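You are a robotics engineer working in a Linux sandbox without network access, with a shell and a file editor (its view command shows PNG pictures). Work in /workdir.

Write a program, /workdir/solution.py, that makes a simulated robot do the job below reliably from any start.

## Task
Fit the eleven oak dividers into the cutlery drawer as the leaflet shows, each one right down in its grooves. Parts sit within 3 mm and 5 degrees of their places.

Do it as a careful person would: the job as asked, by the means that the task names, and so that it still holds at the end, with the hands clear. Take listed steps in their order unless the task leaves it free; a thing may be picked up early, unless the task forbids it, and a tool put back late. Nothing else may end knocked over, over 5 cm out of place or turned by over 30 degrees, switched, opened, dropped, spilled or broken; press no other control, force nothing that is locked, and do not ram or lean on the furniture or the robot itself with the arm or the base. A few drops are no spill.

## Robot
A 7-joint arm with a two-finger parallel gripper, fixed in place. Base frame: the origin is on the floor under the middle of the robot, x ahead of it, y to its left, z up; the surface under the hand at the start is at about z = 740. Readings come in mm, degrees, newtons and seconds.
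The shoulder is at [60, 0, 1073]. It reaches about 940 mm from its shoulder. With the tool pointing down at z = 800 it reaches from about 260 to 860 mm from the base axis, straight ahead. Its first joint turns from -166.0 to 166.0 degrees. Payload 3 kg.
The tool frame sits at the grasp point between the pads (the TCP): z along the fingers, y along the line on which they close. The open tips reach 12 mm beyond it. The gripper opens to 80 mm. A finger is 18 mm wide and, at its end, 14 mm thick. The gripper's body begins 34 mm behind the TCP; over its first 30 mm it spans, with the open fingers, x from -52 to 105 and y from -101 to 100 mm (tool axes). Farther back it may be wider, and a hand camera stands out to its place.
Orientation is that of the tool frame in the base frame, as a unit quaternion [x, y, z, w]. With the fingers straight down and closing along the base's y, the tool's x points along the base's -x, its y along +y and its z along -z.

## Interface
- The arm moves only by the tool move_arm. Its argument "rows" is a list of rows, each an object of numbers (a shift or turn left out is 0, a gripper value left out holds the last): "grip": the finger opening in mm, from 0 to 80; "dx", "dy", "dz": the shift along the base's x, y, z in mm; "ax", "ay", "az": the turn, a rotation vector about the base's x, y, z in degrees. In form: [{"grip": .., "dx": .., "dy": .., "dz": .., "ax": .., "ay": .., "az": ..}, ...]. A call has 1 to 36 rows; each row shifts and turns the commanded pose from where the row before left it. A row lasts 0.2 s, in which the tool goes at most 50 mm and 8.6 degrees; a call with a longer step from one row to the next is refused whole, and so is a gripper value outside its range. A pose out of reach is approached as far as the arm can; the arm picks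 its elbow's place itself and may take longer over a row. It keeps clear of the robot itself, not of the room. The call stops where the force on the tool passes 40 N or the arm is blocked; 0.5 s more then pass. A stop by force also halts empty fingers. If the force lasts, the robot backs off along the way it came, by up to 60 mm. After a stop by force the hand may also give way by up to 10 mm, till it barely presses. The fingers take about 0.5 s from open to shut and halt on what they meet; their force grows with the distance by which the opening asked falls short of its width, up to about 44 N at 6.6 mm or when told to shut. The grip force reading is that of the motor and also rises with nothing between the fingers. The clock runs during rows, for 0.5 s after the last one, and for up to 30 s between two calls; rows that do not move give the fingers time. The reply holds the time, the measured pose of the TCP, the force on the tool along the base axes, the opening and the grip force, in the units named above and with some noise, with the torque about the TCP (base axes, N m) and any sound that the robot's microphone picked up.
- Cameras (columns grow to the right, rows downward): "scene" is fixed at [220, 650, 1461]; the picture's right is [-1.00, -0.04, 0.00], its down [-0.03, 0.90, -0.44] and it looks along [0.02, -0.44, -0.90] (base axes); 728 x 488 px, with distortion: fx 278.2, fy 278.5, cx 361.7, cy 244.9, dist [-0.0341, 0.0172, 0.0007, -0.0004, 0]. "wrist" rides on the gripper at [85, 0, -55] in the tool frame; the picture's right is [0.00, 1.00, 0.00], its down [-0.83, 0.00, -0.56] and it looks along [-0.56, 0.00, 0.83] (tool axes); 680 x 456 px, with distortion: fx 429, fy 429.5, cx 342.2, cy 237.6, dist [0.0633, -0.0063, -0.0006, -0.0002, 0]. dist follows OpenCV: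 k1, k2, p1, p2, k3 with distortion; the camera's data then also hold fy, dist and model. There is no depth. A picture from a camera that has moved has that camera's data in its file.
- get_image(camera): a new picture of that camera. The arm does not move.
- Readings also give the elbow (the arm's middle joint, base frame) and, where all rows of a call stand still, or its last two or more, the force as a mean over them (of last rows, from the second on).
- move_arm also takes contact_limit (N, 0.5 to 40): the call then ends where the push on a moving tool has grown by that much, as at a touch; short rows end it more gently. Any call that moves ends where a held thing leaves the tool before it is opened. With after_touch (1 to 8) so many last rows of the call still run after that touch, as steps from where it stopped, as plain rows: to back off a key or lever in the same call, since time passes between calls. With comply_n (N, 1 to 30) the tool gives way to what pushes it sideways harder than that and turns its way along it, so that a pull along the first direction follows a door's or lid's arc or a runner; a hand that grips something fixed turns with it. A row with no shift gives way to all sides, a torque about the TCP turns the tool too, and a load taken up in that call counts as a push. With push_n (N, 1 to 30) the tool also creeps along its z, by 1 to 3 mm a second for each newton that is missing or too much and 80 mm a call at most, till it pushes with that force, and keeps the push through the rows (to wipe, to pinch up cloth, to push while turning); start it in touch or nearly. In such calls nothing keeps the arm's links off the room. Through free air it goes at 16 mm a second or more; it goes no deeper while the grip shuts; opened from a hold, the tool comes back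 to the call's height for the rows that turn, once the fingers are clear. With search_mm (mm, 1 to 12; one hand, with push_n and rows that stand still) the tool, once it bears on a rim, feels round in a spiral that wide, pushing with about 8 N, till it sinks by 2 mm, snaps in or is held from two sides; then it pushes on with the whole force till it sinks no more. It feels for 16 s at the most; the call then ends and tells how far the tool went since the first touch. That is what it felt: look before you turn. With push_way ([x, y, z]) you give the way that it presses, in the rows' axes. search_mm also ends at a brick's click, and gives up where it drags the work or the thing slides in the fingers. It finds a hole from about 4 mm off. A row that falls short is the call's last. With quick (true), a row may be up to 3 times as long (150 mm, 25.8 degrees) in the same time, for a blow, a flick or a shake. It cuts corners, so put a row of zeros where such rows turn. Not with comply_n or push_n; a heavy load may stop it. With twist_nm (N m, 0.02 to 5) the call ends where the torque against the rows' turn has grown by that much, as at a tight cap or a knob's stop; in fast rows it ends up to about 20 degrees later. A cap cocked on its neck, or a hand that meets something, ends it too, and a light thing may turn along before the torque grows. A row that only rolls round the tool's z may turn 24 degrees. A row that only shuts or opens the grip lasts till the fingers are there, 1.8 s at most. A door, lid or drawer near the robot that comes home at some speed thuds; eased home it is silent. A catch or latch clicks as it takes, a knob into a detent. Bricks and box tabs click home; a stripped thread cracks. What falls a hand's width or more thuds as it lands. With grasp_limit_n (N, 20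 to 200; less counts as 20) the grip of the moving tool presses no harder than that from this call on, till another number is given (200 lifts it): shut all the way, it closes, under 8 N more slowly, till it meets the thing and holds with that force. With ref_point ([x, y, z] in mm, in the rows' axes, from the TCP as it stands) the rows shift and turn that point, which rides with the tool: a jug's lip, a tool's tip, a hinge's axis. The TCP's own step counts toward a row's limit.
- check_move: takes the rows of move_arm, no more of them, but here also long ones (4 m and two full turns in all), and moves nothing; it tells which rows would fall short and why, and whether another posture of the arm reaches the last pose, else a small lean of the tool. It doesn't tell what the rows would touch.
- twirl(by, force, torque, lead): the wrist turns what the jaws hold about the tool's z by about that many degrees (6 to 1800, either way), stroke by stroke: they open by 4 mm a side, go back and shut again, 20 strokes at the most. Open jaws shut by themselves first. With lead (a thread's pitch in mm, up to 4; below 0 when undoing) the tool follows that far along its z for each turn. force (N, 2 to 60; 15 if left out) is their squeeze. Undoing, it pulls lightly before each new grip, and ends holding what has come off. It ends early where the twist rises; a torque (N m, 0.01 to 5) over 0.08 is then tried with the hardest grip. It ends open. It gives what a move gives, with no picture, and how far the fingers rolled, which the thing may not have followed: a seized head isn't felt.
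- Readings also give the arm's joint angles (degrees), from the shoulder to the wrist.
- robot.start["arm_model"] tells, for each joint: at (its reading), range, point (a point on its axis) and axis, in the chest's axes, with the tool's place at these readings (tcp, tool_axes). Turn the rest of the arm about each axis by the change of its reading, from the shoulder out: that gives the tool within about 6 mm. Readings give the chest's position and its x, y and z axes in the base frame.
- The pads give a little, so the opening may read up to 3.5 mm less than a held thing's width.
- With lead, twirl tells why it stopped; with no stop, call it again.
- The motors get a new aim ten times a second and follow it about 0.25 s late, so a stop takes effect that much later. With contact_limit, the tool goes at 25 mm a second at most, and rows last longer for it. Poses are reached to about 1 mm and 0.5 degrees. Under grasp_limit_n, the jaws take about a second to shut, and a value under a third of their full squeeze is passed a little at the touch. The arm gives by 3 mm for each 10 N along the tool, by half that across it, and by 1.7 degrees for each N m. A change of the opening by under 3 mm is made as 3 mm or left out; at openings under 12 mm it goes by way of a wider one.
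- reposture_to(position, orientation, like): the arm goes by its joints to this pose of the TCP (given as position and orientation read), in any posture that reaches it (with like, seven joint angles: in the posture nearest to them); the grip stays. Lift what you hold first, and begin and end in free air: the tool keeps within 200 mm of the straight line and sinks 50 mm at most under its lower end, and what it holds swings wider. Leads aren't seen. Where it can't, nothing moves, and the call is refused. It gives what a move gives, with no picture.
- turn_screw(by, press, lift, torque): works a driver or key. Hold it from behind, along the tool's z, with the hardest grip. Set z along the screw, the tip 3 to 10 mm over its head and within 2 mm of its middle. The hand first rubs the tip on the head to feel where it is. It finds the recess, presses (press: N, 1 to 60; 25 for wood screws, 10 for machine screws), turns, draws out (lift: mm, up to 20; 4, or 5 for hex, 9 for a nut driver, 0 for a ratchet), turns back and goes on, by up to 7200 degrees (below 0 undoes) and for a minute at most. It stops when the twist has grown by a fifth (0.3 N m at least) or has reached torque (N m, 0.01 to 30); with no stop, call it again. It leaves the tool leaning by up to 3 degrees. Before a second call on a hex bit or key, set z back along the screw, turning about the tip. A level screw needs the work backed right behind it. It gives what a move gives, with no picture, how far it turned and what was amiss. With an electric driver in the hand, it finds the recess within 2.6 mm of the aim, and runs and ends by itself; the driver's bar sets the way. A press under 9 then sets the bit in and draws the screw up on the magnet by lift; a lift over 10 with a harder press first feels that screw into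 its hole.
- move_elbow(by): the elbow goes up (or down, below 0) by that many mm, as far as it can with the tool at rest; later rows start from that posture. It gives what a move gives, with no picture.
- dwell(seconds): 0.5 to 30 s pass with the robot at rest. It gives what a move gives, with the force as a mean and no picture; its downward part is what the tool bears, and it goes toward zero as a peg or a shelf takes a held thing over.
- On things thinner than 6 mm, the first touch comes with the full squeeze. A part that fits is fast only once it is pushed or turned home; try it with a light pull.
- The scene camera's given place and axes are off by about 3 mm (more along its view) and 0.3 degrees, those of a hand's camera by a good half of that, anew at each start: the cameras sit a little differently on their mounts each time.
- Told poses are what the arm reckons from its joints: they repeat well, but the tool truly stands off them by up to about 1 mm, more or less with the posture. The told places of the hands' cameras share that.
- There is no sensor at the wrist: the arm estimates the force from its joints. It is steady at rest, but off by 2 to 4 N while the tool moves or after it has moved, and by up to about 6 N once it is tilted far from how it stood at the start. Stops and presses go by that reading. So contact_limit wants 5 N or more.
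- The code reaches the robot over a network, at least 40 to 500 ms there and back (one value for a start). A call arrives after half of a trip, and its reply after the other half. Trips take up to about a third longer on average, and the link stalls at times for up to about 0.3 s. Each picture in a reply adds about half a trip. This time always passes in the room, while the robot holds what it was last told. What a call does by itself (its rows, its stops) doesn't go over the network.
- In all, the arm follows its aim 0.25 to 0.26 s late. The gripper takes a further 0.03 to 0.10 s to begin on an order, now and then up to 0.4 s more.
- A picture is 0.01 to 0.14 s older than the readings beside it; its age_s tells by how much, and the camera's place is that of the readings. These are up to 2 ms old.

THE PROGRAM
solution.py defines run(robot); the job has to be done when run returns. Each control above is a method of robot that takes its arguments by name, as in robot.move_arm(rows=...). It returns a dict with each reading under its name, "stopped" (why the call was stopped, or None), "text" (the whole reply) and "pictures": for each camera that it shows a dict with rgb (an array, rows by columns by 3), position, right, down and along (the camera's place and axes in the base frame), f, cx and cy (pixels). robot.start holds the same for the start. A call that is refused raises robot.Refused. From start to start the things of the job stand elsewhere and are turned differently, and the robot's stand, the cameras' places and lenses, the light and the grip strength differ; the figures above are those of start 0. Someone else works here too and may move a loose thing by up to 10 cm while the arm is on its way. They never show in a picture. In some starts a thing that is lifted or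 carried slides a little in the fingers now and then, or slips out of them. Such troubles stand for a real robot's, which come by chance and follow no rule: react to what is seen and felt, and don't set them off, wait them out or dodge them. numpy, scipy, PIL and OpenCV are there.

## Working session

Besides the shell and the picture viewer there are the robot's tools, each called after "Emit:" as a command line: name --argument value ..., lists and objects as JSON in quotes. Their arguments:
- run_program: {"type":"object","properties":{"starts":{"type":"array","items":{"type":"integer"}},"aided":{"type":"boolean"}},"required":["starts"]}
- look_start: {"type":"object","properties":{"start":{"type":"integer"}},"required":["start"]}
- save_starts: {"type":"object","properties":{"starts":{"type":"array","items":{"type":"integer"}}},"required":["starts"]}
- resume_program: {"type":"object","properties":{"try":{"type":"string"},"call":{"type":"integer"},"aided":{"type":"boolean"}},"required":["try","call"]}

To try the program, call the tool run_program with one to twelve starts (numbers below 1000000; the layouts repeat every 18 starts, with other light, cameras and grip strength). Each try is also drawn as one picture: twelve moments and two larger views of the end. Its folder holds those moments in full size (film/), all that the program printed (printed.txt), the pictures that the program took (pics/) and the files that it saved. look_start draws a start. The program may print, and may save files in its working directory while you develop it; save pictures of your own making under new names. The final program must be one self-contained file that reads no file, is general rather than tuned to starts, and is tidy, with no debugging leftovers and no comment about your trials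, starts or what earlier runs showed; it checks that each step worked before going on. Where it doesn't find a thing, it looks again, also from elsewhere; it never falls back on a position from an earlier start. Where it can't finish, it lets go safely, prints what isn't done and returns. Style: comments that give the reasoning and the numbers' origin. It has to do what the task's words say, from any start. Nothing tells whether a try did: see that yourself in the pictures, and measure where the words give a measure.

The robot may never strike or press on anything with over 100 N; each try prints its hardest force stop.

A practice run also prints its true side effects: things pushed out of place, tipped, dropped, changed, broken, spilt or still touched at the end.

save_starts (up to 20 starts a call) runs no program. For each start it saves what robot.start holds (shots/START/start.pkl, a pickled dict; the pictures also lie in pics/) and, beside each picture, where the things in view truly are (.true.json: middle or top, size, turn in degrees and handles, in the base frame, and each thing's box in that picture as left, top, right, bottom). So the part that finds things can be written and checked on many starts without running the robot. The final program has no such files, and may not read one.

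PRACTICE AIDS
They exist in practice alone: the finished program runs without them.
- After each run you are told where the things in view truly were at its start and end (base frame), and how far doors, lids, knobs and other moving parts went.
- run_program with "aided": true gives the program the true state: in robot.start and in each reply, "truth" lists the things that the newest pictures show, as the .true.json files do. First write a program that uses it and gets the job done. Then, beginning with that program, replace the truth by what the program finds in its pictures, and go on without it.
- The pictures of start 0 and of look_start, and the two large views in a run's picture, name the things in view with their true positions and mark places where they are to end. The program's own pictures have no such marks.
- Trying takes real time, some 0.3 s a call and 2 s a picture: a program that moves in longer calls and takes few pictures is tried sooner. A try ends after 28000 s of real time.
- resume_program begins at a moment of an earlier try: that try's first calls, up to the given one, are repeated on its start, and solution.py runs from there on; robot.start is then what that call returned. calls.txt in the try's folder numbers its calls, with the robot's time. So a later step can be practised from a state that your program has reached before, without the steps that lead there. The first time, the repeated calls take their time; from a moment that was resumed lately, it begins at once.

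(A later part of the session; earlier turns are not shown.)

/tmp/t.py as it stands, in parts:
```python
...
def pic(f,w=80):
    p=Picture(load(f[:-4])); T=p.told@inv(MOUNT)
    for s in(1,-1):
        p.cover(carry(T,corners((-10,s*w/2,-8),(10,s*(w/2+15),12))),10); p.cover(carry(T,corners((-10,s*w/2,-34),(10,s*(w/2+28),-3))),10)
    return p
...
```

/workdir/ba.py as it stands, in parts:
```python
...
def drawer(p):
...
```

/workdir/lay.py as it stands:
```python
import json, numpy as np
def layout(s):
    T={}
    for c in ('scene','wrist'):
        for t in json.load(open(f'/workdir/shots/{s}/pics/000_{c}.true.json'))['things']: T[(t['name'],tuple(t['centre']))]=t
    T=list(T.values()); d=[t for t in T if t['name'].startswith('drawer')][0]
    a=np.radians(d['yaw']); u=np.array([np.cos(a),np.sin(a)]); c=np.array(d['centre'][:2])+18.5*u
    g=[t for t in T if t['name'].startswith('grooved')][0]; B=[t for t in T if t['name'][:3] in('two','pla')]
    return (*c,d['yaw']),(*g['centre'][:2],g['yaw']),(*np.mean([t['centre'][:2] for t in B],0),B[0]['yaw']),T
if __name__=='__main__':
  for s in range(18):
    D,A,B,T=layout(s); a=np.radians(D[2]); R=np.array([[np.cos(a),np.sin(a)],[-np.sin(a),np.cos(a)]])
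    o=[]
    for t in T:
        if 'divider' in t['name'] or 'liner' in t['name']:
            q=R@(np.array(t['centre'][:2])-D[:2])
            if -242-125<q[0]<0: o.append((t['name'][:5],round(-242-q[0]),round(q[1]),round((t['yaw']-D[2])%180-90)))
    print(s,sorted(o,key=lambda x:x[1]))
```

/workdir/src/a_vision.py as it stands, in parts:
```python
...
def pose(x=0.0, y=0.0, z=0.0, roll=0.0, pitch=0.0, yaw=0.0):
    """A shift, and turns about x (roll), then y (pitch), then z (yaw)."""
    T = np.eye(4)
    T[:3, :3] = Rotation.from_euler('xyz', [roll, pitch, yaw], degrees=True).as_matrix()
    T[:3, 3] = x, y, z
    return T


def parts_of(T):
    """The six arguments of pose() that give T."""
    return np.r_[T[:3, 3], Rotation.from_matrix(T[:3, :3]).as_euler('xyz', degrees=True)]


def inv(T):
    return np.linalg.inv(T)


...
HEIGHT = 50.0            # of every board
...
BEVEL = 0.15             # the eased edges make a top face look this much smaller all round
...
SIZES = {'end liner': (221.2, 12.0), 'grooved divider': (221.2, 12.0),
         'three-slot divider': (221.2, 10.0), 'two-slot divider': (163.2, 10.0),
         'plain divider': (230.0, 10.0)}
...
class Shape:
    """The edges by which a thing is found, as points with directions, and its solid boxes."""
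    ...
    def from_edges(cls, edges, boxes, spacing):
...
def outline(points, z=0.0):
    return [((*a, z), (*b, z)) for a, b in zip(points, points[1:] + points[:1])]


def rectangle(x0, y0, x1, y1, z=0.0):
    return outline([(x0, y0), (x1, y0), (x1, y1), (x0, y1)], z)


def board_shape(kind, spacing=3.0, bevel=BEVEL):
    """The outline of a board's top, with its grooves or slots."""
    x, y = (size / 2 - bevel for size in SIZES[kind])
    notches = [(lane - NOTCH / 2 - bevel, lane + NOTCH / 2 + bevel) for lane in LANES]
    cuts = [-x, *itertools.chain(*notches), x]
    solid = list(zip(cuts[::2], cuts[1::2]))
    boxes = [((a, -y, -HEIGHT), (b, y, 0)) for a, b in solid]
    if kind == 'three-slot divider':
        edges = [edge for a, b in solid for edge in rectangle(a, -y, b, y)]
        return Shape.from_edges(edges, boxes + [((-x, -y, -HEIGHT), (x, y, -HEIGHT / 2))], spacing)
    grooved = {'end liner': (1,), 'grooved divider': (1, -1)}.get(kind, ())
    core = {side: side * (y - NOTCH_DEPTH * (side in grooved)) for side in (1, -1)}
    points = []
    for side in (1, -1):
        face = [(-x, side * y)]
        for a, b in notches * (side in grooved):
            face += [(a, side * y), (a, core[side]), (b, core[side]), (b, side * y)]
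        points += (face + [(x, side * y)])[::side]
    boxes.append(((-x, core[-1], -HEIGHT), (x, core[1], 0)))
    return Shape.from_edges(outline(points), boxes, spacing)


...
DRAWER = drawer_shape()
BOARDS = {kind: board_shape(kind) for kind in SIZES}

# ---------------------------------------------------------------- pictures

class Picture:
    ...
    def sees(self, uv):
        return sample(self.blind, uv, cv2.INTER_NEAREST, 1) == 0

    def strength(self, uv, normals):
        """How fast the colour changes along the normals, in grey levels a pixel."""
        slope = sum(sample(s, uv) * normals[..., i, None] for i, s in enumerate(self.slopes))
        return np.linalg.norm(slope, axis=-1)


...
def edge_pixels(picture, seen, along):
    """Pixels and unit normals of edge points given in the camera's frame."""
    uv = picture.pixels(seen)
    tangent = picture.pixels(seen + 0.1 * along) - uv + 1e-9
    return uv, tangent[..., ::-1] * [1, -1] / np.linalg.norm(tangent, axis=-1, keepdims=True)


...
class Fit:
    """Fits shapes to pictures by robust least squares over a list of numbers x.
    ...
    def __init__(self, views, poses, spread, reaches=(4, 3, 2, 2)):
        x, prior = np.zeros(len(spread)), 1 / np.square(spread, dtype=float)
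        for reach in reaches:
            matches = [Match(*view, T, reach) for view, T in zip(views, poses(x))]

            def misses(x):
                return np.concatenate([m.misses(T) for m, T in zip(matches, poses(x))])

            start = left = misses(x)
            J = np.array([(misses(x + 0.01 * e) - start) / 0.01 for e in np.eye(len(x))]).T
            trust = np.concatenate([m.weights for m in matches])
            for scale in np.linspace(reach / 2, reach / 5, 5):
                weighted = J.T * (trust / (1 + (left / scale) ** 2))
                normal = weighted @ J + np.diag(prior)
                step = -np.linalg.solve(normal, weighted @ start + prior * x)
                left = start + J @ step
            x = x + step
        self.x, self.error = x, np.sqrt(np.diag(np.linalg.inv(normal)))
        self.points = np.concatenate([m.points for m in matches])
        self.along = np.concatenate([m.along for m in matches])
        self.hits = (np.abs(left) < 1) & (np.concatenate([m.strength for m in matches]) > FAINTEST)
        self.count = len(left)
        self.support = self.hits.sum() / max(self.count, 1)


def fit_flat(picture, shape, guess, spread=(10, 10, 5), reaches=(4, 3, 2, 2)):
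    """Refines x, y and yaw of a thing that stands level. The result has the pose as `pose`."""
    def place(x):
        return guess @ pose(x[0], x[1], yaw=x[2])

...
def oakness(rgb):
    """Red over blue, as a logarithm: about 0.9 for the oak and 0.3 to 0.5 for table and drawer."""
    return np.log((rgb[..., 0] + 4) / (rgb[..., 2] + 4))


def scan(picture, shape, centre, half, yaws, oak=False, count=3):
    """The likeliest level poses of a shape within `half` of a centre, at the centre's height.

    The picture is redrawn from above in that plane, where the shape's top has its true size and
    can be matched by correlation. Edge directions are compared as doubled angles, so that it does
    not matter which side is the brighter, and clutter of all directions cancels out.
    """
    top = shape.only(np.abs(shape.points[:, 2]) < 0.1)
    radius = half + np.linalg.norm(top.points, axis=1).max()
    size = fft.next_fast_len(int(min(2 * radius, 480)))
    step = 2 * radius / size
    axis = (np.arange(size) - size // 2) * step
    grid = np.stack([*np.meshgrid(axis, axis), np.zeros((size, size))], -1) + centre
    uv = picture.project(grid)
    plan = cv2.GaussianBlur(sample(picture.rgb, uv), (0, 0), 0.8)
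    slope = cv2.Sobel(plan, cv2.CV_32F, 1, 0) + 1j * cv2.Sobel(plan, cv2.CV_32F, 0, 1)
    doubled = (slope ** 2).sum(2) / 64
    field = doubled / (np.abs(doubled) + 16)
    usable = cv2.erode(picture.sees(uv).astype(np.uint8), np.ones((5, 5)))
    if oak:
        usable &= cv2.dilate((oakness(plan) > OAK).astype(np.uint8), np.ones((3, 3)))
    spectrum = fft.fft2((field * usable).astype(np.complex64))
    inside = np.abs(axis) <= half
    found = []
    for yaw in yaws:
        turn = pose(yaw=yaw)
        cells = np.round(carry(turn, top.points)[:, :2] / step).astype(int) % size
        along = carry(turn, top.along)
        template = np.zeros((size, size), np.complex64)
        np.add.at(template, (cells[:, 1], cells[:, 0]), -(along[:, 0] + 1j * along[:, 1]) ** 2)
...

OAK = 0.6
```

```bash
cd /workdir; python3 - <<'E'
s=open('src/a_vision.py').read()
s=s.replace('''

OAK = 0.6
''','')
s=s.replace('''def scan(picture, shape, centre, half, yaws, oak=False, count=3):''','''def scan(picture, shape, centre, half, yaws, oak=None, count=3):''')
s=s.replace('''    not matter which side is the brighter, and clutter of all directions cancels out.
''','''    not matter which side is the brighter, and clutter of all directions cancels out. With `oak`,
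    only edges of things redder than that count. Gives (score, pose) pairs, the best first.
''')
s=s.replace('''    if oak:
        usable &= cv2.dilate((oakness(plan) > OAK)''','''    if oak is not None:
        usable &= cv2.dilate((oakness(plan) > oak)''')
s=s.replace('''"""Red over blue, as a logarithm: about 0.9 for the oak and 0.3 to 0.5 for table and drawer."""''','''"""Red over blue, as a logarithm: 0.4 more for the oak than for the drawer or the table."""''')
s=s.replace('''def board_shape(kind, spacing=3.0, bevel=BEVEL):
    """The outline of a board's top, with its grooves or slots."""
    x, y = (size / 2 - bevel for size in SIZES[kind])
''','''def board_shape(kind, held=False):
    """The outline of a board's top, with its grooves or slots.

    A held board is seen close up and against a pale ground: at its full size, with its end face.
    """
    spacing, bevel = (1.0, 0.0) if held else (3.0, BEVEL)
    x, y = (size / 2 - bevel for size in SIZES[kind])
    ends = [edge for end in (-x, x) for edge in (
        ((end, y, 0), (end, y, -HEIGHT)), ((end, -y, 0), (end, -y, -HEIGHT)),
        ((end, -y, -HEIGHT), (end, y, -HEIGHT)))] * held
''')
s=s.replace('''edges = [edge for a, b in solid for edge in rectangle(a, -y, b, y)]
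''','''edges = [edge for a, b in solid for edge in rectangle(a, -y, b, y)] + ends
''')
s=s.replace("return Shape.from_edges(outline(points), boxes, spacing)","return Shape.from_edges(outline(points) + ends, boxes, spacing)")
s=s.replace('''BOARDS = {kind: board_shape(kind) for kind in SIZES}
''','''BOARDS = {kind: board_shape(kind) for kind in SIZES}
HELD = {kind: board_shape(kind, held=True) for kind in SIZES}
''')
s=s.replace('''        self.support = self.hits.sum() / max(self.count, 1)
''','''        self.support = self.hits.sum() / max(self.count, 1)

    def support_along(self, axis):
        """Support and number of the edge points that run along one axis of the shape."""
        hits = self.hits[np.abs(self.along[:, axis]) > 0.9]
        return hits.sum() / max(len(hits), 1), len(hits)
''')
s+='''

def fit_held(picture, kind, guess):
    """The pose of the held board in the tool's frame, as `pose`; `guess` is where it last was.

    The flat of the pads fixes the board sideways, but it can slide and pivot between them. The
    camera looks along its top edge from 5 cm: the edge's width and taper give height and pitch,
    and the notches or the end give the place along it.
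    """
    shape, to_camera = HELD[kind], inv(picture.camera) @ picture.tool
    grip = inv(guess)[:3, 3] * [1, 0, 1]
    at_grip, from_grip = guess @ pose(*grip), pose(*-grip)

    def place(x):
        return at_grip @ pose(*x) @ from_grip

    def scores(poses, points, along):
        """Mean edge strength, capped at 12 so that one glaring edge cannot win, for many poses."""
        T = to_camera @ np.array(poses)
        turn = T[:, :3, :3].transpose(0, 2, 1)
        uv, normals = edge_pixels(picture, points @ turn + T[:, None, :3, 3], along @ turn)
        seen = picture.sees(uv)
        return (np.minimum(picture.strength(uv, normals), 12) * seen).sum(1) / (seen.sum(1) + 3)

    toward_camera = np.sign(guess[0, 0])
    lines = np.array([(grip[0] + toward_camera * x, side * SIZES[kind][1] / 2, 0)
                      for x in range(14, 72, 3) for side in (1, -1)])
    along = np.tile([1.0, 0, 0], (len(lines), 1))
    tries = [(0, y, z, 0, pitch, 0) for y in np.arange(-1, 1.1, 0.2) for z in np.arange(-12, 13, 1.5)
             for pitch in np.arange(-24, 25, 2.0)]
    size = np.linalg.norm(np.array(tries) / [1, 1, 12, 1, 24, 1], axis=1)
    x = np.array(tries[(scores([place(t) for t in tries], lines, along) - 0.5 * size).argmax()])
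    base, rails = place(x), Shape(lines, along, shape.boxes[-1:] - [0, 0, 1])
    pivot = base @ pose(*grip)
    x = Fit([(picture, rails)], lambda x: [to_camera @ pivot @ pose(*x) @ from_grip],
            (0.01, 1, 4, 0.01, 5, 0.5), (3, 2)).x
    base = pivot @ pose(*x) @ from_grip
    # The notches repeat every 56 mm, so the search along the board keeps within half of that.
    shifts = np.arange(-26, 26.1, 0.2)
    poses = [base @ pose(shift) for shift in shifts]
    lengthwise = np.abs(shape.along[:, 0]) > 0.9
    crosswise = np.abs(shape.along[:, 1]) > 0.9
    total = sum(scores(poses, shape.points[part], shape.along[part]) for part in (lengthwise, crosswise))
    base = poses[(total - np.abs(shifts) / 26).argmax()]
    at_grip = base @ pose(*grip)
    fit = Fit([(picture, shape)], lambda x: [to_camera @ place(x)], (3, 1, 3, 0.2, 3, 0.5))
    fit.pose = place(fit.x)
    return fit
'''
open('src/a_vision.py','w').write(s)
E
cat > /tmp/t2.py <<'E'
import sys; sys.path[:0]=['/tmp']
from t import *
np.set_printoptions(precision=2,suppress=True,linewidth=200)
F=sorted(glob.glob('/workdir/data/007_start7/*wrist.png'))
corr=pose(.81,.47,.02,-.13,-.07,.18)
guess=inv(pose(-28,0,-4)@pose(pitch=180))
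for f in F[2:11]:
    p=pic(f,11.5); p.tool=p.told@inv(pose(84.7,-.3,-53.9)@pose(roll=-34.24,yaw=90)); p.camera=p.told@corr
    t=time.time(); r=fit_held(p,'grooved divider',guess)
    print(parts_of(inv(r.pose)@pose(pitch=180)),r.error,round(r.support,2),r.support_along(1),round(time.time()-t,2))
E
python3 /tmp/t2.py
```

```text
[-28.59   0.53  -1.4    0.01  -0.83   0.14] [0.34 0.06 0.56 0.2  0.55 0.06] 0.95 (np.float64(1.0), 2) 0.15
[-28.48   0.52  -1.59   0.02  -0.61   0.19] [0.34 0.07 0.59 0.2  0.6  0.06] 0.92 (np.float64(1.0), 2) 0.12
[-19.73  -0.6  -10.55   0.    -0.34   0.2 ] [0.28 0.08 0.56 0.2  0.59 0.08] 0.92 (np.float64(0.5), 2) 0.12
[-28.23   0.57  -1.58   0.01  -0.3    0.21] [0.35 0.07 0.61 0.2  0.57 0.07] 0.92 (np.float64(1.0), 2) 0.12
[-28.46   0.82  -3.86   0.03   4.81   0.63] [0.34 0.08 0.79 0.2  0.87 0.09] 0.71 (np.float64(1.0), 2) 0.12
[-27.65   0.55  -2.15   0.01   8.16   0.16] [0.32 0.08 0.79 0.2  0.78 0.08] 0.92 (np.float64(1.0), 2) 0.12
[-27.55   0.55  -1.95   0.     7.97   0.17] [0.31 0.08 0.77 0.2  0.75 0.07] 0.91 (np.float64(0.5), 2) 0.13
[-27.6    0.58  -1.86   0.01   7.86   0.19] [0.29 0.08 0.8  0.2  0.79 0.08] 0.92 (np.float64(1.0), 2) 0.12
[-27.49   0.54  -2.13   0.     8.16   0.15] [0.27 0.08 0.78 0.2  0.77 0.08] 0.92 (np.float64(1.0), 2) 0.12
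```

```bash
cd /workdir && ls . src data runs shots | head -100 && cat src/a_vision.py
```

```text
.:
ba.py
data
dv.py
explore_head.py
lay.py
pics
runs
sheet.py
shots
solution.py
src
start0
v

data:
007_start7
008_start1
008_start11
008_start15
008_start16
008_start8
008_start9

runs:
002_start9
003_start7
004_start7
005_start7
006_start7
007_start7
008_start1
008_start11
008_start15
008_start16
008_start8
008_start9

shots:
0
1
10
11
12
13
14
15
16
17
2
3
4
5
6
7
8
9

src:
a_vision.py
"""Fit the eleven oak dividers into the cutlery drawer, in the leaflet's order.

The drawer, the two stands and the board in the fingers are located by fitting their edges to
pictures of the wrist camera. The grooves leave 0.4 mm to each side and the arm only reaches its
aim to about 1 mm, so each board is leant, felt into its grooves and then stood up and lowered.

Units are mm, degrees and N. A pose is a 4 x 4 matrix.
"""
import itertools

import cv2
import numpy as np
from scipy import fft
from scipy.spatial.transform import Rotation

# ---------------------------------------------------------------- poses


def pose(x=0.0, y=0.0, z=0.0, roll=0.0, pitch=0.0, yaw=0.0):
    """A shift, and turns about x (roll), then y (pitch), then z (yaw)."""
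    T = np.eye(4)
    T[:3, :3] = Rotation.from_euler('xyz', [roll, pitch, yaw], degrees=True).as_matrix()
    T[:3, 3] = x, y, z
    return T


def parts_of(T):
    """The six arguments of pose() that give T."""
    return np.r_[T[:3, 3], Rotation.from_matrix(T[:3, :3]).as_euler('xyz', degrees=True)]


def inv(T):
    return np.linalg.inv(T)


def carry(T, points):
    return np.asarray(points, float) @ T[:3, :3].T + T[:3, 3]


def yaw_of(T):
    return np.degrees(np.arctan2(T[1, 0], T[0, 0]))


def wrap(angle):
    return (angle + 180) % 360 - 180


def corners(low, high):
    return np.array(list(itertools.product(*zip(low, high))), float)


# ---------------------------------------------------------------- the things
# All sizes were measured by fitting these models to close pictures from many sides.

TABLE_Z = 740.0
HEIGHT = 50.0            # of every board
PLAY = 0.4               # between a board and each side, or the bottom, of its groove
LANES = (-56.0, 0.0, 56.0)     # where the lengthwise boards cross the crosswise ones
NOTCH = 10.8             # width of the boards' own grooves and slots
NOTCH_DEPTH = 3.0
BEVEL = 0.15             # the eased edges make a top face look this much smaller all round

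# The drawer's frame: origin in the middle of the box at the height of its rim, x toward its back.
RIM = 68.0               # above the table
FLOOR = 12.0 - RIM
SEATED = FLOOR + HEIGHT  # top of a board that is right down
INNER_X, INNER_Y, WALL, GROOVE_DEPTH = 210.0, 107.0, 14.0, 4.0
FRONT = ((-242.0, -138.0, -RIM), (-224.0, 138.0, 105.0 - RIM))      # the tall front panel
LINER_X, GROOVED_X, SLOTTED_X = 203.6, 33.4, (90.4, 146.4)

# A stand's frame: origin in the middle of the boards' tops, x along the boards.
STAND_TOP = 56.0         # above the table
STAND_PITCH = 33.0

# Length and thickness. A board's frame: origin in the middle of its top, x along it. A liner has
# its grooves on its +y face, the grooved divider on both.
SIZES = {'end liner': (221.2, 12.0), 'grooved divider': (221.2, 12.0),
         'three-slot divider': (221.2, 10.0), 'two-slot divider': (163.2, 10.0),
         'plain divider': (230.0, 10.0)}
STANDS = {'stand of crosswise boards': ('end liner', 'three-slot divider', 'grooved divider',
                                        'end liner', 'three-slot divider'),
          'stand of lengthwise boards': ('plain divider', 'two-slot divider') * 3}


class Shape:
    """The edges by which a thing is found, as points with directions, and its solid boxes."""

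    def __init__(self, points, along, boxes):
        self.points, self.along, self.boxes = points, along, np.array(boxes, float)

    @classmethod
    def from_edges(cls, edges, boxes, spacing):
        points, along = [], []
        for a, b in np.array(edges, float):
            length = np.linalg.norm(b - a)
            # Corners are blurred, so the points keep a little way from them.
            count = int((length - 3) / spacing) + 1
            steps = np.linspace(1.5, length - 1.5, count) if count > 1 else [length / 2]
            points += [a + (b - a) * s / length for s in steps]
            along += [(b - a) / length] * len(steps)
        return cls(np.array(points), np.array(along), boxes)

    @classmethod
    def joined(cls, members):
        """One shape from (shape, pose) pairs whose poses turn by quarter turns at most."""
        boxes = np.concatenate([carry(T, s.boxes) for s, T in members])
        return cls(np.concatenate([carry(T, s.points) for s, T in members]),
                   np.concatenate([s.along @ T[:3, :3].T for s, T in members]), np.sort(boxes, 1))

    def only(self, keep):
        return Shape(self.points[keep], self.along[keep], self.boxes)


def outline(points, z=0.0):
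    return [((*a, z), (*b, z)) for a, b in zip(points, points[1:] + points[:1])]


def rectangle(x0, y0, x1, y1, z=0.0):
    return outline([(x0, y0), (x1, y0), (x1, y1), (x0, y1)], z)


def board_shape(kind, held=False):
    """The outline of a board's top, with its grooves or slots.

    A held board is seen close up and against a pale ground: at its full size, with its end face.
    """
    spacing, bevel = (1.0, 0.0) if held else (3.0, BEVEL)
    x, y = (size / 2 - bevel for size in SIZES[kind])
    ends = [edge for end in (-x, x) for edge in (
        ((end, y, 0), (end, y, -HEIGHT)), ((end, -y, 0), (end, -y, -HEIGHT)),
        ((end, -y, -HEIGHT), (end, y, -HEIGHT)))] * held
    notches = [(lane - NOTCH / 2 - bevel, lane + NOTCH / 2 + bevel) for lane in LANES]
    cuts = [-x, *itertools.chain(*notches), x]
    solid = list(zip(cuts[::2], cuts[1::2]))
    boxes = [((a, -y, -HEIGHT), (b, y, 0)) for a, b in solid]
    if kind == 'three-slot divider':
        edges = [edge for a, b in solid for edge in rectangle(a, -y, b, y)] + ends
        return Shape.from_edges(edges, boxes + [((-x, -y, -HEIGHT), (x, y, -HEIGHT / 2))], spacing)
    grooved = {'end liner': (1,), 'grooved divider': (1, -1)}.get(kind, ())
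    core = {side: side * (y - NOTCH_DEPTH * (side in grooved)) for side in (1, -1)}
    points = []
    for side in (1, -1):
        face = [(-x, side * y)]
        for a, b in notches * (side in grooved):
            face += [(a, side * y), (a, core[side]), (b, core[side]), (b, side * y)]
        points += (face + [(x, side * y)])[::side]
    boxes.append(((-x, core[-1], -HEIGHT), (x, core[1], 0)))
    return Shape.from_edges(outline(points) + ends, boxes, spacing)


def drawer_shape():
    """The rim with its five pairs of grooves, and the top of the front panel."""
    grooves = [(x - t / 2 - PLAY, x + t / 2 + PLAY) for x, t in (
        (-LINER_X, 12), (GROOVED_X, 12), (SLOTTED_X[0], 10), (SLOTTED_X[1], 10), (LINER_X, 12))]
    x, y, deep = INNER_X + WALL, INNER_Y + WALL, INNER_Y + GROOVE_DEPTH
    side = [p for a, b in grooves for p in ((a, INNER_Y), (a, deep), (b, deep), (b, INNER_Y))][1:-1]
    edges = outline(side + [(a, -b) for a, b in side[::-1]]) + rectangle(-x, -y, x, y)
    edges += rectangle(*FRONT[0][:2], *FRONT[1][:2], FRONT[1][2])
    boxes = [FRONT, ((-x, -y, -RIM), (-INNER_X, y, 0)), ((INNER_X, -y, -RIM), (x, y, 0)),
             ((-x, deep, -RIM), (x, y, 0)), ((-x, -y, -RIM), (x, -deep, 0))]
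    for (_, a), (b, _) in zip(grooves, grooves[1:]):
        boxes += [((a, INNER_Y, -RIM), (b, deep, 0)), ((a, -deep, -RIM), (b, -INNER_Y, 0))]
    return Shape.from_edges(edges, boxes, 3.0)


DRAWER = drawer_shape()
BOARDS = {kind: board_shape(kind) for kind in SIZES}
HELD = {kind: board_shape(kind, held=True) for kind in SIZES}

# ---------------------------------------------------------------- pictures


class Picture:
    """A picture with its camera; `blind` marks the pixels that the hand and its load cover."""

    def __init__(self, data):
        self.data = data
        axes = np.array([data['right'], data['down'], data['along']], float).T
        self.told = np.eye(4)
        self.told[:3, :3] = Rotation.from_matrix(axes).as_matrix()
        self.told[:3, 3] = data['position']
        self.camera = self.told
        # Scaled to one brightness, so that the thresholds hold under any light.
        rgb = data['rgb'].astype(np.float32)
        self.rgb = cv2.GaussianBlur(rgb * np.float32(110 / max(rgb.mean(), 1)), (0, 0), 0.8)
        self.slopes = [cv2.Sobel(self.rgb, cv2.CV_32F, *way) / 8 for way in ((1, 0), (0, 1))]
        self.blind = np.ones(rgb.shape[:2], np.uint8)
        self.blind[6:-4, 4:-4] = 0

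    def pixels(self, seen):
        """Where points given in the camera's frame appear; -1000 for those far out of view."""
        d = self.data
        k1, k2, p1, p2, k3 = d['dist']
        depth = np.maximum(seen[..., 2], 1.0)
        x, y = seen[..., 0] / depth, seen[..., 1] / depth
        r = x * x + y * y
        radial = 1 + r * (k1 + r * (k2 + r * k3))
        uv = np.stack([d['f'] * (x * radial + 2 * p1 * x * y + p2 * (r + 2 * x * x)) + d['cx'],
                       d['fy'] * (y * radial + p1 * (r + 2 * y * y) + 2 * p2 * x * y) + d['cy']], -1)
        return np.where(((r < 4) & (seen[..., 2] > 1))[..., None], uv, -1000.0)

    def project(self, points):
        return self.pixels(carry(inv(self.camera), points))

    def cover(self, points, margin):
        """Marks the hull of these points (base frame) as blind, with a margin in pixels."""
        uv = self.project(points)
        uv = uv[uv[:, 0] > -1000]
        if len(uv) > 2:
            hull = cv2.convexHull(np.round(uv).astype(np.int32))
            cv2.fillConvexPoly(self.blind, hull, 1)
            cv2.polylines(self.blind, [hull], True, 1, 2 * margin)

    def sees(self, uv):
        return sample(self.blind, uv, cv2.INTER_NEAREST, 1) == 0

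    def strength(self, uv, normals):
        """How fast the colour changes along the normals, in grey levels a pixel."""
        slope = sum(sample(s, uv) * normals[..., i, None] for i, s in enumerate(self.slopes))
        return np.linalg.norm(slope, axis=-1)


def sample(image, uv, how=cv2.INTER_LINEAR, outside=0):
    flat = uv.reshape(-1, 2).astype(np.float32)
    # OpenCV's maps may not be longer than 32767 either way, so the list is folded into rows.
    grid = np.pad(flat, ((0, 1024 - len(flat) % 1024), (0, 0))).reshape(-1, 1024, 2)
    values = cv2.remap(image, grid, None, how, borderValue=outside)
    return values.reshape(-1, *image.shape[2:])[:len(flat)].reshape(uv.shape[:-1] + image.shape[2:])


def hidden(eye, points, boxes):
    """Which points have one of the boxes between them and the eye."""
    rays = (eye - points + 1e-9)[:, None]
    near, far = ((boxes[:, i] + inset - points[:, None]) / rays for i, inset in ((0, .3), (1, -.3)))
    enter, leave = np.minimum(near, far).max(2), np.maximum(near, far).min(2)
    return ((enter < leave) & (leave > 0) & (enter < 1)).any(1)


def edge_pixels(picture, seen, along):
    """Pixels and unit normals of edge points given in the camera's frame."""
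    uv = picture.pixels(seen)
    tangent = picture.pixels(seen + 0.1 * along) - uv + 1e-9
    return uv, tangent[..., ::-1] * [1, -1] / np.linalg.norm(tangent, axis=-1, keepdims=True)


# A real edge changes by 3 grey levels a pixel or more; grain and wood figure stay under that.
FAINTEST = 3.0


class Match:
    """For each visible edge point of a shape, the picture's best edge within `reach` pixels."""

    def __init__(self, picture, shape, in_camera, reach):
        uv, normals = edge_pixels(picture, carry(in_camera, shape.points),
                                  shape.along @ in_camera[:3, :3].T)
        keep = picture.sees(uv)
        keep[keep] = ~hidden(inv(in_camera)[:3, 3], shape.points[keep], shape.boxes)
        self.picture, self.points, self.along = picture, shape.points[keep], shape.along[keep]
        uv, self.normals = uv[keep], normals[keep]
        steps = np.arange(-reach - 0.5, reach + 0.6, 0.5)
        across = self.normals[:, None]
        profile = picture.strength(uv[:, None] + across * steps[:, None], across)
        before, middle, after = profile[:, :-2], profile[:, 1:-1], profile[:, 2:]
        peaks = middle * ((middle >= before) & (middle > after))
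        best = (peaks * np.exp(-0.5 * (steps[1:-1] / reach) ** 2)).argmax(1)
        rows = np.arange(len(uv))
        self.strength = peaks[rows, best]
        # A parabola through the samples one pixel to each side gives the fraction of a pixel.
        centre = uv + self.normals * steps[1:-1][best][:, None]
        a, c = (picture.strength(centre + s * self.normals, self.normals) for s in (-1, 1))
        shift = np.clip(0.5 * (a - c) / np.minimum(a + c - 2 * self.strength, -1e-6), -0.5, 0.5)
        self.found = centre + self.normals * shift[:, None]
        self.weights = np.clip((self.strength - FAINTEST / 2) / (2 * FAINTEST), 0, 1)

    def misses(self, in_camera):
        uv = self.picture.pixels(carry(in_camera, self.points))
        return ((uv - self.found) * self.normals).sum(1)


class Fit:
    """Fits shapes to pictures by robust least squares over a list of numbers x.

    `views` lists (picture, shape); `poses(x)` gives each shape's pose in its camera's frame.
    x starts at 0 and is drawn back toward it by `spread`, its expected size. The edges are
    matched anew for each of the `reaches`. `support` is the share of the visible edge points that
    lie on an edge of the picture, `error` the standard deviation that is left in x.
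    """

    def __init__(self, views, poses, spread, reaches=(4, 3, 2, 2)):
        x, prior = np.zeros(len(spread)), 1 / np.square(spread, dtype=float)
        for reach in reaches:
            matches = [Match(*view, T, reach) for view, T in zip(views, poses(x))]

            def misses(x):
                return np.concatenate([m.misses(T) for m, T in zip(matches, poses(x))])

            start = left = misses(x)
            J = np.array([(misses(x + 0.01 * e) - start) / 0.01 for e in np.eye(len(x))]).T
            trust = np.concatenate([m.weights for m in matches])
            for scale in np.linspace(reach / 2, reach / 5, 5):
                weighted = J.T * (trust / (1 + (left / scale) ** 2))
                normal = weighted @ J + np.diag(prior)
                step = -np.linalg.solve(normal, weighted @ start + prior * x)
                left = start + J @ step
            x = x + step
        self.x, self.error = x, np.sqrt(np.diag(np.linalg.inv(normal)))
        self.points = np.concatenate([m.points for m in matches])
        self.along = np.concatenate([m.along for m in matches])
        self.hits = (np.abs(left) < 1) & (np.concatenate([m.strength for m in matches]) > FAINTEST)
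        self.count = len(left)
        self.support = self.hits.sum() / max(self.count, 1)

    def support_along(self, axis):
        """Support and number of the edge points that run along one axis of the shape."""
        hits = self.hits[np.abs(self.along[:, axis]) > 0.9]
        return hits.sum() / max(len(hits), 1), len(hits)


def fit_flat(picture, shape, guess, spread=(10, 10, 5), reaches=(4, 3, 2, 2)):
    """Refines x, y and yaw of a thing that stands level. The result has the pose as `pose`."""
    def place(x):
        return guess @ pose(x[0], x[1], yaw=x[2])

    fit = Fit([(picture, shape)], lambda x: [inv(picture.camera) @ place(x)], spread, reaches)
    fit.pose = place(fit.x)
    return fit


def oakness(rgb):
    """Red over blue, as a logarithm: 0.4 more for the oak than for the drawer or the table."""
    return np.log((rgb[..., 0] + 4) / (rgb[..., 2] + 4))


def scan(picture, shape, centre, half, yaws, oak=None, count=3):
    """The likeliest level poses of a shape within `half` of a centre, at the centre's height.

    The picture is redrawn from above in that plane, where the shape's top has its true size and
    can be matched by correlation. Edge directions are compared as doubled angles, so that it does
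    not matter which side is the brighter, and clutter of all directions cancels out. With `oak`,
    only edges of things redder than that count. Gives (score, pose) pairs, the best first.
    """
    top = shape.only(np.abs(shape.points[:, 2]) < 0.1)
    radius = half + np.linalg.norm(top.points, axis=1).max()
    size = fft.next_fast_len(int(min(2 * radius, 480)))
    step = 2 * radius / size
    axis = (np.arange(size) - size // 2) * step
    grid = np.stack([*np.meshgrid(axis, axis), np.zeros((size, size))], -1) + centre
    uv = picture.project(grid)
    plan = cv2.GaussianBlur(sample(picture.rgb, uv), (0, 0), 0.8)
    slope = cv2.Sobel(plan, cv2.CV_32F, 1, 0) + 1j * cv2.Sobel(plan, cv2.CV_32F, 0, 1)
    doubled = (slope ** 2).sum(2) / 64
    field = doubled / (np.abs(doubled) + 16)
    usable = cv2.erode(picture.sees(uv).astype(np.uint8), np.ones((5, 5)))
    if oak is not None:
        usable &= cv2.dilate((oakness(plan) > oak).astype(np.uint8), np.ones((3, 3)))
    spectrum = fft.fft2((field * usable).astype(np.complex64))
    inside = np.abs(axis) <= half
    found = []
    for yaw in yaws:
        turn = pose(yaw=yaw)
        cells = np.round(carry(turn, top.points)[:, :2] / step).astype(int) % size
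        along = carry(turn, top.along)
        template = np.zeros((size, size), np.complex64)
        np.add.at(template, (cells[:, 1], cells[:, 0]), -(along[:, 0] + 1j * along[:, 1]) ** 2)
        score = fft.ifft2(spectrum * fft.fft2(template).conj()).real * inside * inside[:, None]
        for _ in range(count):
            row, column = np.unravel_index(score.argmax(), score.shape)
            found.append((score[row, column] / len(cells), pose(*grid[row, column], yaw=yaw)))
            score[np.ix_(np.abs(axis - axis[row]) < 20, np.abs(axis - axis[column]) < 20)] = 0
    best = []
    for score, T in sorted(found, key=lambda item: -item[0]):
        if all(np.linalg.norm(T[:3, 3] - other[:3, 3]) > 20 for _, other in best):
            best.append((score, T))
            if len(best) == count:
                break
    return best


def fit_held(picture, kind, guess):
    """The pose of the held board in the tool's frame, as `pose`; `guess` is where it last was.

    The flat of the pads fixes the board sideways, but it can slide and pivot between them. The
    camera looks along its top edge from 5 cm: the edge's width and taper give height and pitch,
    and the notches or the end give the place along it.
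    """
    shape, to_camera = HELD[kind], inv(picture.camera) @ picture.tool
    grip = inv(guess)[:3, 3] * [1, 0, 1]
    at_grip, from_grip = guess @ pose(*grip), pose(*-grip)

    def place(x):
        return at_grip @ pose(*x) @ from_grip

    def scores(poses, points, along):
        """Mean edge strength, capped at 12 so that one glaring edge cannot win, for many poses."""
        T = to_camera @ np.array(poses)
        turn = T[:, :3, :3].transpose(0, 2, 1)
        uv, normals = edge_pixels(picture, points @ turn + T[:, None, :3, 3], along @ turn)
        seen = picture.sees(uv)
        return (np.minimum(picture.strength(uv, normals), 12) * seen).sum(1) / (seen.sum(1) + 3)

    toward_camera = np.sign(guess[0, 0])
    lines = np.array([(grip[0] + toward_camera * x, side * SIZES[kind][1] / 2, 0)
                      for x in range(14, 72, 3) for side in (1, -1)])
    along = np.tile([1.0, 0, 0], (len(lines), 1))
    tries = [(0, y, z, 0, pitch, 0) for y in np.arange(-1, 1.1, 0.2) for z in np.arange(-12, 13, 1.5)
             for pitch in np.arange(-24, 25, 2.0)]
    size = np.linalg.norm(np.array(tries) / [1, 1, 12, 1, 24, 1], axis=1)
    x = np.array(tries[(scores([place(t) for t in tries], lines, along) - 0.5 * size).argmax()])
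    base, rails = place(x), Shape(lines, along, shape.boxes[-1:] - [0, 0, 1])
    pivot = base @ pose(*grip)
    x = Fit([(picture, rails)], lambda x: [to_camera @ pivot @ pose(*x) @ from_grip],
            (0.01, 1, 4, 0.01, 5, 0.5), (3, 2)).x
    base = pivot @ pose(*x) @ from_grip
    # The notches repeat every 56 mm, so the search along the board keeps within half of that.
    shifts = np.arange(-26, 26.1, 0.2)
    poses = [base @ pose(shift) for shift in shifts]
    lengthwise = np.abs(shape.along[:, 0]) > 0.9
    crosswise = np.abs(shape.along[:, 1]) > 0.9
    total = sum(scores(poses, shape.points[part], shape.along[part]) for part in (lengthwise, crosswise))
    base = poses[(total - np.abs(shifts) / 26).argmax()]
    at_grip = base @ pose(*grip)
    fit = Fit([(picture, shape)], lambda x: [to_camera @ place(x)], (3, 1, 3, 0.2, 3, 0.5))
    fit.pose = place(fit.x)
    return fit
```

```bash
cd /workdir && cat solution.py; cat lay.py; cat dv.py; cat sheet.py; cat /tmp/t.py /tmp/t2.py; nproc; free -g
```

```text
import numpy as np, pickle
from scipy.spatial.transform import Rotation as Rot
def tool(yaw, pitch=0):
    # yaw: heading in which camera looks; pitch>0 tilts view further toward horizon
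    return Rot.from_euler('z',yaw,degrees=True)*Rot.from_euler('y',-pitch,degrees=True)*Rot.from_quat([0,1,0,0])
class A:
    def __init__(s,robot): s.r=robot; s.o=robot.start
    def go(s,p,R,**k):
        p0=np.array(s.o['position']);R0=Rot.from_quat(s.o['orientation'])
        d=np.array(p)-p0; a=(R*R0.inv()).as_rotvec(degrees=True)
        n=int(max(1,np.ceil(np.linalg.norm(d)/40),np.ceil(np.linalg.norm(a)/8)))
        rows=[dict(zip(('dx','dy','dz','ax','ay','az'),map(float,np.r_[d,a]/n)))]*n+[{'dx':0}]
        s.o=s.r.move_arm(rows=rows,**k)
        print('go',np.round(p,1),s.o['position'],np.round((R*Rot.from_quat(s.o['orientation']).inv()).as_rotvec(degrees=True),2),s.o['stopped'],s.o['joint angles'],s.o['wrist_force'],s.o['time_s'],list(s.o['pictures']))
    def look(s,target,dist,yaw,elev):
        R=tool(yaw,56-elev)
        al=R.apply([-0.56,0,0.83]); c=np.array(target)-al*dist
        s.go(c-R.apply([85,0,-55]),R)
        o=s.r.get_image(camera='wrist'); return o
def run(robot):
    a=A(robot); import builtins
    global print
    print=lambda *a,**k:None
    T={}
    for az in (5,42,80):
        u=np.array([np.cos(np.radians(az)),np.sin(np.radians(az)),0])
        a.go(u*400+[60,0,1130],tool(az)); o=robot.get_image(camera='wrist')
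        for t in o['truth']: T[(t['name'],tuple(t['centre']))]=t
    T=list(T.values())
    g=[t for t in T if t['name'].startswith('grooved')]; B=[t for t in T if t['name'][:3] in('two','pla')]; d=[t for t in T if t['name'].startswith('drawer')][0]
    def see(g):
        c=np.mean([t['centre'] for t in g],0); c[2]=796; a.look(c,290,g[0]['yaw'],52)
    see(g)
    yaw=d['yaw']; c=np.array(d['centre'])+18*np.array([np.cos(np.radians(yaw)),np.sin(np.radians(yaw)),0]); c[2]=808; h=(yaw+90)%180
    a.look(c,330,h+60,56); a.look(c,360,h,78); a.look(c,330,h-60,56); a.look(c,300,h,45)
    see(B)
import json, numpy as np
def layout(s):
    T={}
    for c in ('scene','wrist'):
        for t in json.load(open(f'/workdir/shots/{s}/pics/000_{c}.true.json'))['things']: T[(t['name'],tuple(t['centre']))]=t
    T=list(T.values()); d=[t for t in T if t['name'].startswith('drawer')][0]
    a=np.radians(d['yaw']); u=np.array([np.cos(a),np.sin(a)]); c=np.array(d['centre'][:2])+18.5*u
    g=[t for t in T if t['name'].startswith('grooved')][0]; B=[t for t in T if t['name'][:3] in('two','pla')]
    return (*c,d['yaw']),(*g['centre'][:2],g['yaw']),(*np.mean([t['centre'][:2] for t in B],0),B[0]['yaw']),T
if __name__=='__main__':
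  for s in range(18):
    D,A,B,T=layout(s); a=np.radians(D[2]); R=np.array([[np.cos(a),np.sin(a)],[-np.sin(a),np.cos(a)]])
    o=[]
    for t in T:
        if 'divider' in t['name'] or 'liner' in t['name']:
            q=R@(np.array(t['centre'][:2])-D[:2])
            if -242-125<q[0]<0: o.append((t['name'][:5],round(-242-q[0]),round(q[1]),round((t['yaw']-D[2])%180-90)))
    print(s,sorted(o,key=lambda x:x[1]))
import json, numpy as np, cv2
def load(path):
    d=json.load(open(path+'.json')); d['rgb']=cv2.imread(path+'.png')[:,:,::-1].copy(); return d
def cam(d):
    R=np.array([d['right'],d['down'],d['along']],float); U,_,V=np.linalg.svd(R); return np.array(d['position'],float),U@V
def proj(d,P):
    c,R=cam(d); q=(P-c)@R.T; x=q[...,0]/q[...,2]; y=q[...,1]/q[...,2]; k1,k2,p1,p2,k3=d['dist']; r=x*x+y*y
    s=1+k1*r+k2*r*r+k3*r**3
    return np.stack([d['f']*(x*s+2*p1*x*y+p2*(r+2*x*x))+d['cx'],d['fy']*(y*s+p1*(r+2*y*y)+2*p2*x*y)+d['cy']],-1)
def rect(d,c,yaw,z,hx,hy,res):
    xs=np.arange(-hx,hx,res); ys=np.arange(hy,-hy,-res); X,Y=np.meshgrid(xs,ys); a=np.radians(yaw)
    P=np.stack([c[0]+X*np.cos(a)-Y*np.sin(a),c[1]+X*np.sin(a)+Y*np.cos(a),X*0+z],-1)
    uv=proj(d,P).astype(np.float32)
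    return cv2.remap(d['rgb'][:,:,::-1],uv[...,0],uv[...,1],cv2.INTER_CUBIC)
def ray(d,u,v):
    K=np.array([[d['f'],0,d['cx']],[0,d['fy'],d['cy']],[0,0,1]]); x=cv2.undistortPoints(np.array([[[u,v]]],float),K,np.array(d['dist'],float))[0,0]
    c,R=cam(d); r=np.r_[x,1]@R; return c,r/np.linalg.norm(r)
def tri(obs):
    A=np.zeros((3,3));b=np.zeros(3)
    for d,u,v in obs:
        c,r=ray(d,u,v); M=np.eye(3)-np.outer(r,r); A+=M;b+=M@c
    return np.linalg.solve(A,b)
import sys, cv2, numpy as np
out=sys.argv[1]; cols=int(sys.argv[2]); ims=[cv2.imread(f) for f in sys.argv[3:]]
h=max(i.shape[0] for i in ims); w=max(i.shape[1] for i in ims)
ims=[cv2.copyMakeBorder(i,0,h-i.shape[0],0,w-i.shape[1],0) for i in ims]
while len(ims)%cols: ims.append(ims[0]*0)
cv2.imwrite(out,np.vstack([np.hstack(ims[i:i+cols]) for i in range(0,len(ims),cols)]),[1,93])
import sys,glob,time; sys.path[:0]=['/workdir','/workdir/src']
from a_vision import *
from dv import load
from lay import layout
np.set_printoptions(precision=1,suppress=True,linewidth=200)
MOUNT=pose(85,0,-54)@pose(roll=-34.24,yaw=90)
def pic(f,w=80):
    p=Picture(load(f[:-4])); T=p.told@inv(MOUNT)
    for s in(1,-1):
        p.cover(carry(T,corners((-10,s*w/2,-8),(10,s*(w/2+15),12))),10); p.cover(carry(T,corners((-10,s*w/2,-34),(10,s*(w/2+28),-3))),10)
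    return p
def stand(k):
    n=len(k); return Shape.joined([(BOARDS[b],pose(y=(i-(n-1)/2)*33)) for i,b in enumerate(k)])
SH=[DRAWER]+[stand(k) for k in STANDS.values()]
if __name__=='__main__':
  for s in (8,9,15,16,11,1):
    F=sorted(glob.glob(f'/workdir/data/008_start{s}/*wrist.png'))[1:]; L=layout(s)
    for f in F[:3]:
        p=pic(f); c=p.camera; g=c[:3,3]+c[:3,2]*(800-c[2,3])/c[2,2]; o=[]
        for k,sh in enumerate(SH):
            t=time.time(); z=808 if k==0 else 796
            B=scan(p,sh,np.r_[g[:2],z],400,np.arange(0,180,1.5 if k==0 else 3),k>0,2)
            fs=[max((fit_flat(p,sh,T@pose(yaw=a)) for a in(0,180)),key=lambda f:f.hits.sum()) for sc,T in B]
            f0=fs[0]; d=parts_of(f0.pose)
            o.append(f"{B[0][0]:.2f}/{B[1][0]:.2f} sup {f0.support:.2f}/{fs[1].support:.2f} vis {f0.count/len(sh.points):.2f} e{np.hypot(*(d[:2]-L[k][:2])):4.0f} {wrap(d[5]-L[k][2]):4.0f}")
        print(s,' | '.join(o),round(time.time()-t,1))
    p=pic(F[3]); print('   oak',[np.percentile(oakness(sample(p.rgb,p.project(carry(pose(*L[1][:2],z,yaw=L[1][2]),[(x,y,0) for x in range(-100,100,5)])))),[10,50,90]).round(2).tolist() for y,z in((0,796),(150,740))],end='')
    p=pic(F[5]); print([np.percentile(oakness(sample(p.rgb,p.project(carry(pose(*L[0][:2],z,yaw=L[0][2]),[(x,y,0) for x in range(-100,100,5)])))),[10,50,90]).round(2).tolist() for y,z in((114,808),(0,752))])
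import sys; sys.path[:0]=['/tmp']
from t import *
np.set_printoptions(precision=2,suppress=True,linewidth=200)
F=sorted(glob.glob('/workdir/data/007_start7/*wrist.png'))
corr=pose(.81,.47,.02,-.13,-.07,.18)
guess=inv(pose(-28,0,-4)@pose(pitch=180))
for f in F[2:11]:
    p=pic(f,11.5); p.tool=p.told@inv(pose(84.7,-.3,-53.9)@pose(roll=-34.24,yaw=90)); p.camera=p.told@corr
    t=time.time(); r=fit_held(p,'grooved divider',guess)
    print(parts_of(inv(r.pose)@pose(pitch=180)),r.error,round(r.support,2),r.support_along(1),round(time.time()-t,2))
2
               total        used        free      shared  buff/cache   available
Mem:               3           0           3           0           0           3
Swap:              0           0           0
```

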